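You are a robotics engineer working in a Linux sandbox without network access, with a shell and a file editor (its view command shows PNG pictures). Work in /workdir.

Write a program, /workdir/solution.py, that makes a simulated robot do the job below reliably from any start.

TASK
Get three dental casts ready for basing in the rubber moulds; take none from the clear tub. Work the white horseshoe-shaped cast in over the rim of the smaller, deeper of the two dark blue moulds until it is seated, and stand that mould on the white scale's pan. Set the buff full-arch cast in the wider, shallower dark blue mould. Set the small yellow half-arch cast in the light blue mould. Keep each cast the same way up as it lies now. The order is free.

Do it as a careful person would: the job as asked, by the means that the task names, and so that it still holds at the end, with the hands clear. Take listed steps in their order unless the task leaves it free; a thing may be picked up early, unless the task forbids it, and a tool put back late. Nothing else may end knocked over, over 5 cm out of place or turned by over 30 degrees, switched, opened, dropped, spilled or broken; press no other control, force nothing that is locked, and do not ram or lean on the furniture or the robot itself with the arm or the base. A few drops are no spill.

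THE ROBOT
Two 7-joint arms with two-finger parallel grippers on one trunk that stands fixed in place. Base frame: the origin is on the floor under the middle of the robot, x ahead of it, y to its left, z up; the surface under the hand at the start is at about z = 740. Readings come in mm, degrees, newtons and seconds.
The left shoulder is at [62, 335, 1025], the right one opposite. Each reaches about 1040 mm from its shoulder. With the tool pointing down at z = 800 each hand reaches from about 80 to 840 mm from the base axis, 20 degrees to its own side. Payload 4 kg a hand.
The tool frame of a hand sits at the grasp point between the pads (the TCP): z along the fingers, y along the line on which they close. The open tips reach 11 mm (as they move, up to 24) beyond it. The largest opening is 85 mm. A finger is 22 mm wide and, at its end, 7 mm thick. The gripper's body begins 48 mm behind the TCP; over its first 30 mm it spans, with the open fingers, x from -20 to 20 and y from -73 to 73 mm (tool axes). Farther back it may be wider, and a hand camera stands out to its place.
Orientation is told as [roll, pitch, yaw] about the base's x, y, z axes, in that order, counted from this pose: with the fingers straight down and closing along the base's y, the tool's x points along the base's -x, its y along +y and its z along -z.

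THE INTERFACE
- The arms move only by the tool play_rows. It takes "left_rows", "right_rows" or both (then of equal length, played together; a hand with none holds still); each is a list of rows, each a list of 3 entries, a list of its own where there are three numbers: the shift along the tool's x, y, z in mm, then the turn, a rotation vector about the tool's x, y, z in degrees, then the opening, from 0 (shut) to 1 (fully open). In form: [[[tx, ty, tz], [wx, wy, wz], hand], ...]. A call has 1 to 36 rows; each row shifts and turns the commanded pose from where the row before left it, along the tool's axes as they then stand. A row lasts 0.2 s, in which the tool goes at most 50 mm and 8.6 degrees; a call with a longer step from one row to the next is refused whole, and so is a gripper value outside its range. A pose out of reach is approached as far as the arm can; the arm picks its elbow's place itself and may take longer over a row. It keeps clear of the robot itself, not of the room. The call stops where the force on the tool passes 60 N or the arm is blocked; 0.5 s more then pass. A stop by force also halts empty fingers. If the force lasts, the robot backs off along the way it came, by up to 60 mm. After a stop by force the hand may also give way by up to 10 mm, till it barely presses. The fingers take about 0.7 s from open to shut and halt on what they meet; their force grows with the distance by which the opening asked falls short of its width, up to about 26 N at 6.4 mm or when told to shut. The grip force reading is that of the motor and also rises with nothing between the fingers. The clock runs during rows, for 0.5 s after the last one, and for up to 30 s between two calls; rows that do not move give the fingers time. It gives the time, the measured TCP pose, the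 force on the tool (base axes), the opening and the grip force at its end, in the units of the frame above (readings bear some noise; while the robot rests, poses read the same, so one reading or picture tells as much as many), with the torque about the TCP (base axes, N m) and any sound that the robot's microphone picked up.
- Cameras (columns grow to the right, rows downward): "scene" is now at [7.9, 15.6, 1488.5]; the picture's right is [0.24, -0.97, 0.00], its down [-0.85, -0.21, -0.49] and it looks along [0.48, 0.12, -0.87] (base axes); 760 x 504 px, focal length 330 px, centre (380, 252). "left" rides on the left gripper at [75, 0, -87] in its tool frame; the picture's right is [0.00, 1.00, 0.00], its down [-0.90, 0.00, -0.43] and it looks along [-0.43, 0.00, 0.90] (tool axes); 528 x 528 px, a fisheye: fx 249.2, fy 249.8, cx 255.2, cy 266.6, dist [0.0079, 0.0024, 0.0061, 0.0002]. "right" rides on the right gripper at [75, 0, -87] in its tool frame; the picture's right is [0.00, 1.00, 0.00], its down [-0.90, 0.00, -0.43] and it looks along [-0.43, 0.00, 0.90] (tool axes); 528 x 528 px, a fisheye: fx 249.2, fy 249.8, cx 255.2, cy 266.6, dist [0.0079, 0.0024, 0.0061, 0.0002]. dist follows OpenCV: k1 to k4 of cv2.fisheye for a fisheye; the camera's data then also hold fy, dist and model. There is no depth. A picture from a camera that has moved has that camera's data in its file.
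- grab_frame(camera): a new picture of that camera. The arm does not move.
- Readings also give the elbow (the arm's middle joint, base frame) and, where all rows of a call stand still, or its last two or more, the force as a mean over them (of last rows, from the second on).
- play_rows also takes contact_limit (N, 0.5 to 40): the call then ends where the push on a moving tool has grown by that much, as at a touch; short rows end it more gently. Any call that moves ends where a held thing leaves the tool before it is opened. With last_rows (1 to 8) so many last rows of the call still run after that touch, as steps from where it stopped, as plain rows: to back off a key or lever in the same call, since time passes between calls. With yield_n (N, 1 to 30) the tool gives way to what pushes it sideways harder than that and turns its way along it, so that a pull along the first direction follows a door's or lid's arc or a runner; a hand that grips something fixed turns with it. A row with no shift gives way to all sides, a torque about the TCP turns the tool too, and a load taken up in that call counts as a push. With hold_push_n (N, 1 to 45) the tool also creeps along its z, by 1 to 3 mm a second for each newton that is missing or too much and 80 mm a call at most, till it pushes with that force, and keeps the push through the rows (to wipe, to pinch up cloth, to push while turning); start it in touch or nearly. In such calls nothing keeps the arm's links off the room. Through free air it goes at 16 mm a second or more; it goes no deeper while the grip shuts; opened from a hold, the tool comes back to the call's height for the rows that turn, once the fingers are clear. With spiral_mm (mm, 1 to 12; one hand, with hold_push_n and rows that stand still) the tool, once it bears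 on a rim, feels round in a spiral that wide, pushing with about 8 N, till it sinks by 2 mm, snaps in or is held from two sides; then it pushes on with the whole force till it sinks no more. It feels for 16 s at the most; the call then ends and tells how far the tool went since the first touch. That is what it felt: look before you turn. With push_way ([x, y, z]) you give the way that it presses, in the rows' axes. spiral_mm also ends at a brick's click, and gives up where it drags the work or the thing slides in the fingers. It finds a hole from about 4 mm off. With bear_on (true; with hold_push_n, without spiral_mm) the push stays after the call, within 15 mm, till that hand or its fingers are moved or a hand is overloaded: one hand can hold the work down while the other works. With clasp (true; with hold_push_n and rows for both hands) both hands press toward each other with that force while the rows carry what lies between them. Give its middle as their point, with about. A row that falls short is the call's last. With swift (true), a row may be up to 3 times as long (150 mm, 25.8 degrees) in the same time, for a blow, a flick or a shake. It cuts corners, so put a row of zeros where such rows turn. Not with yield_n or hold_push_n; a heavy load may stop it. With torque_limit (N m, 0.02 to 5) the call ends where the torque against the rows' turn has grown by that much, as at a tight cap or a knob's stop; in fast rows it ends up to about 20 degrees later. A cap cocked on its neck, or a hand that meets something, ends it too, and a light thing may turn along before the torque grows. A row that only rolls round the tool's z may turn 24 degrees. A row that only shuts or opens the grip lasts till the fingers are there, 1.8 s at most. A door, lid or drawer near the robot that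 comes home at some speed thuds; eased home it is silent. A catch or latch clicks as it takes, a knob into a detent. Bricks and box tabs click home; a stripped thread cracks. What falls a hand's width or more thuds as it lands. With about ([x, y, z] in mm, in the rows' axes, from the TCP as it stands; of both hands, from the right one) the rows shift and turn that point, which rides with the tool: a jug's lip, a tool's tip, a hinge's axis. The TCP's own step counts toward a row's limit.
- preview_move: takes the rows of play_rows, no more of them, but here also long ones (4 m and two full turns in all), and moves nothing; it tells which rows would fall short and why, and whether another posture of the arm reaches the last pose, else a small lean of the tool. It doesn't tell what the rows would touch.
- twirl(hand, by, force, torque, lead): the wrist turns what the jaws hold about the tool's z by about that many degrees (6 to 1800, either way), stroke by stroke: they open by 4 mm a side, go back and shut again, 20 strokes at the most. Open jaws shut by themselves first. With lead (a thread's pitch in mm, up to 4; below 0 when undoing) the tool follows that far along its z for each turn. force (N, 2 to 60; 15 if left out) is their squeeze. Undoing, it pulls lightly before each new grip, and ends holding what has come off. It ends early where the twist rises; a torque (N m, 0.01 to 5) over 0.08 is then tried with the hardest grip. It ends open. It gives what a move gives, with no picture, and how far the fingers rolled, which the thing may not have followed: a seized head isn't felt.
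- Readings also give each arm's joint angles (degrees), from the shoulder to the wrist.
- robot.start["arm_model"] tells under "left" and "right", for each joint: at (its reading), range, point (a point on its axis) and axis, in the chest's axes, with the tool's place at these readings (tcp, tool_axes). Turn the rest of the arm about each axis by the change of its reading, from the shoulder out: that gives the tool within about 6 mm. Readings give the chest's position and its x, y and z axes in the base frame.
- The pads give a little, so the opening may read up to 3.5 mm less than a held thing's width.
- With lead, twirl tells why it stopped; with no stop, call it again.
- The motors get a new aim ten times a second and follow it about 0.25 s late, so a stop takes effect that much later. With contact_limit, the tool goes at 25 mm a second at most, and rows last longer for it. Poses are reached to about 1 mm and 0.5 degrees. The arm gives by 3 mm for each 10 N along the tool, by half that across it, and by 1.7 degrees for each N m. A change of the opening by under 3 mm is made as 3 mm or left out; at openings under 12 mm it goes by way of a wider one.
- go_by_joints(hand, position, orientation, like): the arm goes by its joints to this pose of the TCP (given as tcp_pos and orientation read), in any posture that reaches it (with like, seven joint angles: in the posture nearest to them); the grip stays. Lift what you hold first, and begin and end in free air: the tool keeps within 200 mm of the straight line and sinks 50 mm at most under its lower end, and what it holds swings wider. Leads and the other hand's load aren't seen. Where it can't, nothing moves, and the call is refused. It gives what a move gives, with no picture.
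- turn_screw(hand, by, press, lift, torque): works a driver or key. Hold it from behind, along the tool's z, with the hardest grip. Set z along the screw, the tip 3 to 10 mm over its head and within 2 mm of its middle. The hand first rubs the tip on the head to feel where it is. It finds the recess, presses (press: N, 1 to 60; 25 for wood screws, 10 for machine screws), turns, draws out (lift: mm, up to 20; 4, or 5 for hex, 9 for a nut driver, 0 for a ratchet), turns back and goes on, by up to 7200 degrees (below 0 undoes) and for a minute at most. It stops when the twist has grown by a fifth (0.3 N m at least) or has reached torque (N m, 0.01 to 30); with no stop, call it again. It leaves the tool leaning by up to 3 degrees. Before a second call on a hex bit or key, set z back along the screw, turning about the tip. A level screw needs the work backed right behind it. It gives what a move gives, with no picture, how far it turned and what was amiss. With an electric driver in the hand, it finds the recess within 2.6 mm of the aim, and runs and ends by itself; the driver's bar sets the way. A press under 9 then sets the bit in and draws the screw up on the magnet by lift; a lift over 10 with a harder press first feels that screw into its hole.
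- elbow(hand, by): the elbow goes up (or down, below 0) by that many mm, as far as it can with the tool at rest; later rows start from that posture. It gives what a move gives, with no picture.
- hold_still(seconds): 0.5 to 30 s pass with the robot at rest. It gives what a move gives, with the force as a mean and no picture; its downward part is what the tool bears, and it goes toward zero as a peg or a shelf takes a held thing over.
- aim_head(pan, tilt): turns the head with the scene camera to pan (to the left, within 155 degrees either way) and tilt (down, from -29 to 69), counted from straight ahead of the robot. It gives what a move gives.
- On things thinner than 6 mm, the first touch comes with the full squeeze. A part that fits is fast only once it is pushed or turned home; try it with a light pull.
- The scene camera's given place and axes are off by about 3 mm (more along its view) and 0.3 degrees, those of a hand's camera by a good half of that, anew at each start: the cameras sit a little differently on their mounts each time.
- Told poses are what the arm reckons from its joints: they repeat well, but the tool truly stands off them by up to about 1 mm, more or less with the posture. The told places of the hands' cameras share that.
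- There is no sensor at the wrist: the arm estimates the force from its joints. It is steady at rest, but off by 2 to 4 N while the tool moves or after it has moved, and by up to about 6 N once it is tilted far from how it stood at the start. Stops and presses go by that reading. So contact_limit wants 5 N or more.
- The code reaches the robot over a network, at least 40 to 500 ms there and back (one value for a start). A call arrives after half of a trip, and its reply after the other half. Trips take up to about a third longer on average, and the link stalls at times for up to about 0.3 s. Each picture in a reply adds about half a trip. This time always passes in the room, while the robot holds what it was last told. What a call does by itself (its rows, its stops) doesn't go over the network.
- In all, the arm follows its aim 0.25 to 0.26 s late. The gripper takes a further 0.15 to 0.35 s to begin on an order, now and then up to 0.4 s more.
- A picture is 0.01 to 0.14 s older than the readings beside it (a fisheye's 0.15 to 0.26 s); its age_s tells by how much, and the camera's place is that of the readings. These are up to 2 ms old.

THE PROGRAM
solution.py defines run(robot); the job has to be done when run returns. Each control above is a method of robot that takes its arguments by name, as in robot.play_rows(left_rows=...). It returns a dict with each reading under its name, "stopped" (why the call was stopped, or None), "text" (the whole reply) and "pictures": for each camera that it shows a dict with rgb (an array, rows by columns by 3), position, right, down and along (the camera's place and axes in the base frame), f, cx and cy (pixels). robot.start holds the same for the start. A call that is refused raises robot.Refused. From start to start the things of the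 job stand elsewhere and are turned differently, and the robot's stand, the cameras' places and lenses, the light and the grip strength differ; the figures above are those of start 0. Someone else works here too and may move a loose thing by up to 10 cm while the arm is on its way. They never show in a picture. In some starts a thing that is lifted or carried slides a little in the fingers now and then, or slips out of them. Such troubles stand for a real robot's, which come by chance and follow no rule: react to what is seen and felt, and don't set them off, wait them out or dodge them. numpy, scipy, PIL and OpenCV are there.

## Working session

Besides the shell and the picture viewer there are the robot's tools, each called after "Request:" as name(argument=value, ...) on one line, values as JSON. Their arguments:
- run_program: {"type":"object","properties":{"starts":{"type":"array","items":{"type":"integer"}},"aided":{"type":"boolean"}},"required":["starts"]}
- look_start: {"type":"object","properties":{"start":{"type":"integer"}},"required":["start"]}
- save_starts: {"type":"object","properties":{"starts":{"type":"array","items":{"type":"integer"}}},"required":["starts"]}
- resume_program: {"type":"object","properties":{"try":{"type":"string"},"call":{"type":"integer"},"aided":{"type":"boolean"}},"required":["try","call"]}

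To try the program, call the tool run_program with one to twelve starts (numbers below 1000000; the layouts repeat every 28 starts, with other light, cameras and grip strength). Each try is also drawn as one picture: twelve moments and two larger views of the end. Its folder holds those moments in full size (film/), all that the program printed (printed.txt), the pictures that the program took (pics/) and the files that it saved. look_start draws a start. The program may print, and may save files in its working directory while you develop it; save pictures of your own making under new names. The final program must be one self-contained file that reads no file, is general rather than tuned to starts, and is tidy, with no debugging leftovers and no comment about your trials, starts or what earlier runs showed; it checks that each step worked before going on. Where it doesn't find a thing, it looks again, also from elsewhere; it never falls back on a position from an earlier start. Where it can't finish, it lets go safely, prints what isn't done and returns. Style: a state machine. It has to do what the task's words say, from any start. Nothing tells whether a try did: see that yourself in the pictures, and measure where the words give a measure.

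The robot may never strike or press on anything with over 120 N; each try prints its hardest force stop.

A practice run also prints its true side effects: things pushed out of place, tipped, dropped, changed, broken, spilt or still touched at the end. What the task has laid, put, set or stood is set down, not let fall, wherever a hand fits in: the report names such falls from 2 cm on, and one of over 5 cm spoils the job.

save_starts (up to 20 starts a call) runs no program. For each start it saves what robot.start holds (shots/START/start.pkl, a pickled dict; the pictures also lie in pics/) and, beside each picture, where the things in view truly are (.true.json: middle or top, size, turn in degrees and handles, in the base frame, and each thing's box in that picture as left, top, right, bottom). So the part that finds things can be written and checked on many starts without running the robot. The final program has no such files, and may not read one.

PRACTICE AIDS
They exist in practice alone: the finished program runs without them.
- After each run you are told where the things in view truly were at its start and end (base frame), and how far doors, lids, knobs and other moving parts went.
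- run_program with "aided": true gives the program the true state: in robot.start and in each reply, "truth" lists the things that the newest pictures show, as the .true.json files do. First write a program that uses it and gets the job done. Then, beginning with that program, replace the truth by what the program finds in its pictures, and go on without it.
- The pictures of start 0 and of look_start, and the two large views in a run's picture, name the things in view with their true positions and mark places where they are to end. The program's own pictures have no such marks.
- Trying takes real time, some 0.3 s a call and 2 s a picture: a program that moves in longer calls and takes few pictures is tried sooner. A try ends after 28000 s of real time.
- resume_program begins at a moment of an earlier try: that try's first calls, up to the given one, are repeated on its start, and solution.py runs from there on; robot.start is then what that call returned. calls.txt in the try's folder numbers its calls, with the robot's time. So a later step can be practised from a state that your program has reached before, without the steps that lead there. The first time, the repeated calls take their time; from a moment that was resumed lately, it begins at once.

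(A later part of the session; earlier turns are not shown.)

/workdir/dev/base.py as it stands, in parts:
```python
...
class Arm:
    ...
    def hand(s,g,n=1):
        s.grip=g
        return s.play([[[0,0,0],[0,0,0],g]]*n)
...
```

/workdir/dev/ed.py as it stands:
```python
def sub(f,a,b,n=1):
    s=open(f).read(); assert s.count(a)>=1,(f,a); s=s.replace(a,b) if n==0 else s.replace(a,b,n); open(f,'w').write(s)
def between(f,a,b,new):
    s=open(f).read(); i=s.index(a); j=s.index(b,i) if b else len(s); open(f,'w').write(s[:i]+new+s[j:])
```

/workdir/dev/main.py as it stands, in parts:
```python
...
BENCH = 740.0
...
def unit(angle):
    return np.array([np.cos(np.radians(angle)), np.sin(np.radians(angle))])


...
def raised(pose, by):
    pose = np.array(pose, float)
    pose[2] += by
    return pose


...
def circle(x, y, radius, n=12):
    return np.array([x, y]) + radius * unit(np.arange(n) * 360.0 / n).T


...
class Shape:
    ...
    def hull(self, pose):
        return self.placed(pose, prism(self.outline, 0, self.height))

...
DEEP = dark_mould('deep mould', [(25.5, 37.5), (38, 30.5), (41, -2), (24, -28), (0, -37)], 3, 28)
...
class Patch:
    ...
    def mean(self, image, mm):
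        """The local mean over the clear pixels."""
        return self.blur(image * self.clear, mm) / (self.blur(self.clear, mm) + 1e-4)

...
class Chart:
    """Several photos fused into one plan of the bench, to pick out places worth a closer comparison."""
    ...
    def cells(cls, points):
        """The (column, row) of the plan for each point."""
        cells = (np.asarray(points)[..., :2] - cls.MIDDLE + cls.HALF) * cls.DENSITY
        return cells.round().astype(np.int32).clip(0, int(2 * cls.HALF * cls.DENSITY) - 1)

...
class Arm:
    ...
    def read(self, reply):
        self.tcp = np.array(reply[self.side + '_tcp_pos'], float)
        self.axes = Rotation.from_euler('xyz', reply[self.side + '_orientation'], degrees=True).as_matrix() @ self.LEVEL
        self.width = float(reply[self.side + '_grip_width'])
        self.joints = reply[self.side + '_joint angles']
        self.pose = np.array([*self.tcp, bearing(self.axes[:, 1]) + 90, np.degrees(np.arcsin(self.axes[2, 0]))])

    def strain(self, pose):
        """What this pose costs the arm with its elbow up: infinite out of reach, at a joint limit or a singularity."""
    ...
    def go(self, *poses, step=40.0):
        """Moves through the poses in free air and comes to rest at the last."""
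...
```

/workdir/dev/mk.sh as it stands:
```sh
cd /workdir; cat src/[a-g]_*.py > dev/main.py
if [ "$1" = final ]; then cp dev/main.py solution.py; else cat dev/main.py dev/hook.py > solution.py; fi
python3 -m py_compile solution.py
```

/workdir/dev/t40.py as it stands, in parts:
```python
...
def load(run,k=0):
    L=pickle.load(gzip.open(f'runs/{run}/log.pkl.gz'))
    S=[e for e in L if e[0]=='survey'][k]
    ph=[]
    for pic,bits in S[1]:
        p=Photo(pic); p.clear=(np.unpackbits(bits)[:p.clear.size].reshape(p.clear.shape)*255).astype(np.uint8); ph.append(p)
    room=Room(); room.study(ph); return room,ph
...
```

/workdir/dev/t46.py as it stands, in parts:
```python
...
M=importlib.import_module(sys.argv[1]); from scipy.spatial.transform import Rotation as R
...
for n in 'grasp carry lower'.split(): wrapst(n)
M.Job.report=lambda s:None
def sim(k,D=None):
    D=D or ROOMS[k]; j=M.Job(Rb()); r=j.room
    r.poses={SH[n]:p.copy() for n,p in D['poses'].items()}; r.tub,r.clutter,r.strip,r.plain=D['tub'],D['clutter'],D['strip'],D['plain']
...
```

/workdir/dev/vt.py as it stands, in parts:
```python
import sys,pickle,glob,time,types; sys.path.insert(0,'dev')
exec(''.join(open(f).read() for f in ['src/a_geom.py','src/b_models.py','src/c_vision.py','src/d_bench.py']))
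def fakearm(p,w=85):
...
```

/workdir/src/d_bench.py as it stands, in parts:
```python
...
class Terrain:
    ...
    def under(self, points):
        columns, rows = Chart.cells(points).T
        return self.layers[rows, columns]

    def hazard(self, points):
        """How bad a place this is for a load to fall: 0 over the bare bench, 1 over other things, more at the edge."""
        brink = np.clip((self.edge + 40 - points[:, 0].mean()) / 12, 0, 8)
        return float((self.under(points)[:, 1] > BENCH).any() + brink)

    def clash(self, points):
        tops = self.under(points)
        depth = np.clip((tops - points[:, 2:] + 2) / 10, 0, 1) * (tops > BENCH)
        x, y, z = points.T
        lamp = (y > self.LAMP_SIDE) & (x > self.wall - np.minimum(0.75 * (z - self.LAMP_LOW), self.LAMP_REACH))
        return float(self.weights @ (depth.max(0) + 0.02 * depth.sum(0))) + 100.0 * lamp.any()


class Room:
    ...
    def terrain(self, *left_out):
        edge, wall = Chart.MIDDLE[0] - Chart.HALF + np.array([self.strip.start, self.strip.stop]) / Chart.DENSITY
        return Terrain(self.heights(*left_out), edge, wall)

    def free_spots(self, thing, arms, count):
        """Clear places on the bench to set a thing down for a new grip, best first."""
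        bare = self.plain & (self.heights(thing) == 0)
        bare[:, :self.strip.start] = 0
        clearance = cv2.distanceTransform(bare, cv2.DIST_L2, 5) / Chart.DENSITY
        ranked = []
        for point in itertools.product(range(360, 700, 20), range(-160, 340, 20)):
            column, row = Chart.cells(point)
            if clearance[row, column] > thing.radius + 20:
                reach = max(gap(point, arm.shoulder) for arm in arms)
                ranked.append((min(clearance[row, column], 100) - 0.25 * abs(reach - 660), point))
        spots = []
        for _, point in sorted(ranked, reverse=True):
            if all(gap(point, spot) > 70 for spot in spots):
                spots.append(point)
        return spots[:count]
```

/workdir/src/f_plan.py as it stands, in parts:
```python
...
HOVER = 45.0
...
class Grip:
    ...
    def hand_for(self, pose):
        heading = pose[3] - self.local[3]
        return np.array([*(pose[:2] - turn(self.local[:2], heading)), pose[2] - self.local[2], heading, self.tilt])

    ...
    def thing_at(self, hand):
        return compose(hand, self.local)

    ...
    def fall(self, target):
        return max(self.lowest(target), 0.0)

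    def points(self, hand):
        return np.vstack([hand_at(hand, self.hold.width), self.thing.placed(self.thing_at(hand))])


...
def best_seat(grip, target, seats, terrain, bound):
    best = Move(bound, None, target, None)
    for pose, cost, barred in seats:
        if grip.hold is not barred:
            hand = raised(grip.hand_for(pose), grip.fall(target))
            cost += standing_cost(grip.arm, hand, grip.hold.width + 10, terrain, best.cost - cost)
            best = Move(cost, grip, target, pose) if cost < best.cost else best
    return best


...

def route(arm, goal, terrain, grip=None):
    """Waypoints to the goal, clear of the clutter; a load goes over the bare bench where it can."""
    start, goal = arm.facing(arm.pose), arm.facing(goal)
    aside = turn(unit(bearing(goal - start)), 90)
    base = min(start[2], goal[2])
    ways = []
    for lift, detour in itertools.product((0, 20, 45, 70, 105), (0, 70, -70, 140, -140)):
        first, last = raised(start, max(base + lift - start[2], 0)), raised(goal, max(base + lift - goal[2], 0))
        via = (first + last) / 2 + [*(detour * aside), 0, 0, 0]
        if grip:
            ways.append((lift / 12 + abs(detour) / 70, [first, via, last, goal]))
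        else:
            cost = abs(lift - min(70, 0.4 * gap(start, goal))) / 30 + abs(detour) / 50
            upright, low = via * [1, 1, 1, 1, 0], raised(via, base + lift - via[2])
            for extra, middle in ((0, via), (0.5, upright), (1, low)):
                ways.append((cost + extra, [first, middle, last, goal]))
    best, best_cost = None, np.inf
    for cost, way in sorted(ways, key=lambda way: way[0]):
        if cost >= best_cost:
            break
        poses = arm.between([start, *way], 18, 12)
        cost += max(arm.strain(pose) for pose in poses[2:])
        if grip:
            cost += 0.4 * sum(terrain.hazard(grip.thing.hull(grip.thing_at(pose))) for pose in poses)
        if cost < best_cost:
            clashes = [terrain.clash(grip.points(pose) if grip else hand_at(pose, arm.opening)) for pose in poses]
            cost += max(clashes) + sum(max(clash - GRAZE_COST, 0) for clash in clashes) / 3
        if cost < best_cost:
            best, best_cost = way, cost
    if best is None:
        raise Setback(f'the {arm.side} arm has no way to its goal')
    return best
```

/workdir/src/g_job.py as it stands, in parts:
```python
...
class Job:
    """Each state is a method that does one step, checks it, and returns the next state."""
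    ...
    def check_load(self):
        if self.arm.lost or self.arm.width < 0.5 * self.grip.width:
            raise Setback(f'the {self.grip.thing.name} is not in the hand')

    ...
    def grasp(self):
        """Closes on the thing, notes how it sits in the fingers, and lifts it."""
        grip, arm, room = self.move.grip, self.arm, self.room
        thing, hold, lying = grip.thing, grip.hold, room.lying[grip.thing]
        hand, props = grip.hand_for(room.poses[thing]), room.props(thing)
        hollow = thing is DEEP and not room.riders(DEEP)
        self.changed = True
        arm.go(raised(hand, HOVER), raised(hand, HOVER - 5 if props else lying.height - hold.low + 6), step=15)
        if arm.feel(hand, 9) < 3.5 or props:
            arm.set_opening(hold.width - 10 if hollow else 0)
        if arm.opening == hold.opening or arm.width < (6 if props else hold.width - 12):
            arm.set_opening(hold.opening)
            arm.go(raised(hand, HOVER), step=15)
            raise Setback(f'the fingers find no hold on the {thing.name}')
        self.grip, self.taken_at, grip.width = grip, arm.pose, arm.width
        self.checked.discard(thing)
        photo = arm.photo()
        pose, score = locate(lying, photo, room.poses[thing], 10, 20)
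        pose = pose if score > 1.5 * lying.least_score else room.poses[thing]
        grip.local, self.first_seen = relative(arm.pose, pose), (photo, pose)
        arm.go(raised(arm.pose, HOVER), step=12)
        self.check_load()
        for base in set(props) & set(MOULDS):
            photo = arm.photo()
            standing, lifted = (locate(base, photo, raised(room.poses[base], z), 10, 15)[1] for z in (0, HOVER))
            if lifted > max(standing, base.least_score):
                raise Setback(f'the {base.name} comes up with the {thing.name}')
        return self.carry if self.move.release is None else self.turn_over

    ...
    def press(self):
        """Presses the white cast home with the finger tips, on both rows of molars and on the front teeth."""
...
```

```bash
cd /workdir && python3 - <<'E'
exec(open('dev/ed.py').read())
sub('dev/t46.py',"M.Job.report=lambda s:None","M.Job.report=lambda s:None\ndef press(s): s.checked.add(M.WHITE); return s.choose\nM.Job.press=press")
between('src/d_bench.py','    def hazard(self, points):','    def clash(self, points):','''    def brink(self, point):
        """The cost of holding a load over this point, from which it might bounce off the bench if it fell."""
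        return min(5 * np.exp((self.edge - point[0]) / 40), 10.0)

    def hazard(self, points):
        """How bad a place this is for a load to fall: 0 over the bare bench, 1 over other things, more at the edge."""
        return float((self.under(points)[:, 1] > BENCH).any() + self.brink(points.mean(0)))

''')
sub('src/d_bench.py','''        ranked = []
        for point in itertools.product(range(360, 700, 20)''','''        ranked, terrain = [], self.terrain()
        for point in itertools.product(range(360, 700, 20)''')
sub('src/d_bench.py','''                ranked.append((min(clearance[row, column], 100) - 0.25 * abs(reach - 660), point))
''','''                merit = min(clearance[row, column], 100) - 0.25 * abs(reach - 660) - 40 * terrain.brink(point)
                ranked.append((merit, point))
''')
sub('src/f_plan.py','''            hand = raised(grip.hand_for(pose), grip.fall(target))
''','''            hand = raised(grip.hand_for(pose), grip.fall(target))
            cost += (8 if target is DEEP else 2) * terrain.brink(pose) + terrain.brink(pose[:2] - 30 * unit(hand[3]))
''')
sub('src/f_plan.py','''    def points(self, hand):
''','''    def hull(self, hand):
        return self.thing.hull(self.thing_at(hand))

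    def points(self, hand):
''')
sub('src/g_job.py','terrain.hazard(grip.thing.hull(grip.thing_at(pose)))','terrain.hazard(grip.hull(pose))')
sub('src/f_plan.py','''            cost += 0.4 * sum(terrain.hazard(grip.thing.hull(grip.thing_at(pose))) for pose in poses)
''','''            cost += 0.6 * sum(terrain.hazard(grip.hull(pose)) for pose in arm.between([start, *way], 30, 7.5))
''')
sub('src/f_plan.py','''            ways.append((lift / 12 + abs(detour) / 70, [first, via, last, goal]))
''','''            cost = lift / 12 + abs(detour) / 70
            unturned, turned = (np.array([*via[:3], *pose[3:]]) for pose in (start, goal))
            ways += [(cost, [first, via, last, goal]), (cost + 1, [first, unturned, turned, last, goal])]
''')
sub('src/f_plan.py','''def route(arm, goal, terrain, grip=None):
    """Waypoints to the goal, clear of the clutter; a load goes over the bare bench where it can."""''','''def ascent(arm, grip, terrain):
    """Waypoints that lift a load off the bench, and draw it inward where it lay near the edge."""
    options = []
    for inward, direction in itertools.product((0, 45, 90), (0, 35, -35)):
        way = [raised(arm.pose, 8), raised(arm.pose, HOVER) + [*(inward * unit(direction)), 0, 0, 0]]
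        cost = inward / 60 + 3 * terrain.hazard(grip.hull(way[-1])) + arm.strain(way[-1]) / 2
        options.append((cost + sum(terrain.clash(grip.points(pose)) for pose in np.linspace(*way, 9)), way))
    return min(options, key=lambda option: option[0])[1]


def route(arm, goal, terrain, grip=None):
    """Waypoints to the goal, clear of the clutter; a load keeps over the bare bench and off its edge where it can."""''')
sub('src/g_job.py','''        arm.go(raised(arm.pose, HOVER), step=12)
        self.check_load()
''','''        arm.go(*([raised(arm.pose, HOVER)] if props else ascent(arm, grip, room.terrain(thing))), step=14)
        self.check_load()
''')
E
sh dev/mk.sh; python3 dev/t46.py final_v2 -q; time python3 dev/t46.py main
```

```text
{'grasp': np.float64(3.52), 'carry': np.float64(10.68), 'lower': np.float64(15.17)} sum 29.38 air 1051
0 True 0.02 0.12 0.32 cpu 0.0 | yell:l t0 0/2 c6, buff:l t10 -14/14 c2, whit:l t0 0/14 c3, deep:r t0 90/10 c1
1 True 0.05 0.15 0.05 cpu 0.1 | yell:l t0 0/2 c2, buff:l t10 22/13 c1, whit:l t10 90/2 c11 ASIDE, whit:l t0 0/14 c2, deep:l t25 90/10 c2
2 True 0.07 0.19 0.64 cpu 0.1 | yell:r t0 0/2 c7, buff:l t18 -14/14 c2, whit:l t0 0/14 c2, deep:l t0 90/10 c0
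3 True 0.04 0.01 0.01 cpu 0.1 | yell:l t0 0/2 c1, buff:l t30 -14/14 c5, deep:l t30 90/10 c12 ASIDE, whit:l t0 0/14 c2, deep:l t18 90/10 c1
4 True 0.04 0.13 1.12 cpu 0.1 | yell:l t0 0/2 c10, buff:l t10 -14/14 c1, whit:l t0 0/14 c4, deep:r t10 90/10 c1
5 True 0.06 0.08 0.88 cpu 0.1 | yell:r t0 0/2 c6, buff:l t30 130/12 c5, whit:l t0 0/14 c4, deep:r t0 90/10 c1
6 True 0.04 0.08 0.74 cpu 0.1 | yell:l t0 0/2 c6, buff:l t10 130/12 c2, deep:r t0 90/10 c9 ASIDE, whit:l t0 0/14 c2, deep:r t0 90/10 c1
7 True 0.10 0.23 0.10 cpu 0.1 | yell:r t0 0/2 c2, buff:l t0 22/13 c0, whit:l t0 0/14 c3, deep:r t0 90/10 c1
8 True 0.05 0.05 0.01 cpu 0.1 | yell:l t0 0/2 c1, buff:l t25 -14/14 c4, whit:l t0 0/14 c2, deep:r t18 90/10 c2
9 True 0.03 0.11 0.36 cpu 0.1 | yell:l t0 0/2 c5, buff:l t25 22/13 c2, whit:l t0 0/14 c3, deep:r t0 90/10 c1
10 True 0.07 0.12 0.22 cpu 0.1 | yell:l t0 0/2 c7, buff:l t30 -14/14 c5, whit:l t0 0/14 c4, deep:r t0 90/10 c1
11 True 0.11 0.07 0.03 cpu 0.1 | yell:l t10 0/2 c4, buff:l t25 -14/14 c3, whit:l t0 0/14 c2, deep:l t10 90/10 c1
12 True 0.00 0.06 0.30 cpu 0.1 | yell:l t0 0/2 c2, buff:l t18 22/13 c4, deep:l t0 90/10 c8 ASIDE, whit:l t0 0/14 c1, deep:r t0 90/10 c1
13 True 0.04 0.01 0.00 cpu 0.5 | yell:l t10 0/2 c5, whit:l t0 0/14 c1, deep:r t0 90/10 c1, buff:l t30 22/13 c54
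14 True 0.02 0.11 0.38 cpu 0.1 | yell:l t0 0/2 c3, buff:l t18 22/13 c2, whit:l t0 0/14 c4, deep:r t18 90/10 c3
15 True 0.00 0.06 0.22 cpu 0.4 | yell:l t0 0/2 c3, deep:r t10 90/10 c17 ASIDE, whit:l t0 0/14 c10, deep:l t0 90/10 c0, buff:l t25 22/13 c34
16 True 0.05 0.09 0.15 cpu 0.1 | yell:l t0 0/2 c3, buff:l t0 130/12 c2, deep:r t0 90/10 c11 ASIDE, whit:l t0 0/14 c2, deep:r t0 90/10 c1
17 True 0.05 0.01 0.00 cpu 0.1 | yell:l t0 98/2 c6, buff:l t25 -14/14 c4, whit:l t0 0/14 c1, deep:r t18 90/10 c2
18 True 0.03 0.11 0.13 cpu 0.1 | yell:l t0 0/2 c3, buff:l t30 -14/14 c4, whit:l t0 0/14 c2, deep:l t0 90/10 c0
19 True 0.09 0.18 1.05 cpu 0.1 | yell:l t0 0/2 c8, buff:l t18 42/2 c9 ASIDE, buff:r t18 22/13 c2, whit:l t0 0/14 c6, deep:l t0 90/10 c7 ASIDE, deep:r t0 90/10 c1
20 True 0.03 0.08 0.94 cpu 0.1 | yell:l t0 0/2 c7, buff:r t10 22/13 c3, whit:l t10 0/14 c4, deep:l t18 90/10 c1
21 True 0.03 0.06 0.05 cpu 0.1 | yell:l t0 0/2 c2, buff:l t18 22/13 c2, deep:r t0 90/10 c9 ASIDE, whit:l t0 0/14 c2, deep:r t0 90/10 c1
22 True 0.03 0.13 0.93 cpu 0.0 | yell:l t0 0/2 c9, buff:l t25 -14/14 c4, whit:l t0 0/14 c3, deep:l t18 90/10 c1
23 True 0.04 0.05 0.13 cpu 0.2 | yell:l t0 0/2 c4, buff:r t35 -14/14 c8, whit:l t0 0/14 c2, deep:r t0 90/10 c1
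24 True 0.08 0.04 0.69 cpu 0.1 | yell:l t0 0/2 c7, buff:l t18 150/11 c3, deep:l t10 90/10 c9 ASIDE, whit:l t0 0/14 c2, deep:r t18 90/10 c2
25 True 0.10 0.08 0.05 cpu 0.2 | yell:r t0 0/2 c6, buff:l t30 -14/14 c3, whit:l t0 0/14 c1, deep:l t0 90/10 c0
26 True 0.00 0.15 0.55 cpu 0.0 | yell:l t0 0/2 c3, buff:l t25 150/11 c12 ASIDE, buff:r t30 22/13 c4, whit:l t0 0/14 c9, deep:r t0 90/10 c1
27 True 0.02 0.04 0.53 cpu 0.1 | yell:l t0 0/2 c6, buff:l t18 150/11 c3, deep:l t10 90/10 c11 ASIDE, whit:l t0 0/14 c2, deep:l t10 90/10 c1
{'grasp': np.float64(1.26), 'carry': np.float64(2.62), 'lower': np.float64(10.57)} sum 14.45 air 1045
real	0m54.426s
user	0m53.306s
sys	0m1.013s
```

```bash
cd /workdir && cat > dev/t47.py <<'E'
import sys,pickle,cv2,numpy as np
sys.path.insert(0,'dev'); from main import Chart
T=pickle.load(open('dev/traces.pkl','rb')); tiles=[]
for k in map(int,sys.argv[1:]):
    h,tr=T[k]; im=cv2.cvtColor((255-(h>0)*50-h.clip(0,135)).astype(np.uint8),cv2.COLOR_GRAY2BGR)
    for n,*p in tr: cv2.circle(im,Chart.cells(p).tolist(),2,{'y':(0,170,220),'b':(0,0,200),'w':(200,0,0)}[n[0]],-1)
    im=np.ascontiguousarray(np.rot90(im[::-1],1)[110:450,90:440]); cv2.putText(im,str(k),(5,330),0,0.7,(0,0,0),2); im[:,-1]=0; im[-1]=0; tiles.append(im)
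cv2.imwrite('view/a.png',np.vstack([np.hstack(tiles[i:i+4]) for i in range(0,len(tiles),4)]))
E
python3 dev/t47.py 2 4 7 10 11 15 19 21 22 24 26 27
```

```text
(no output)
```

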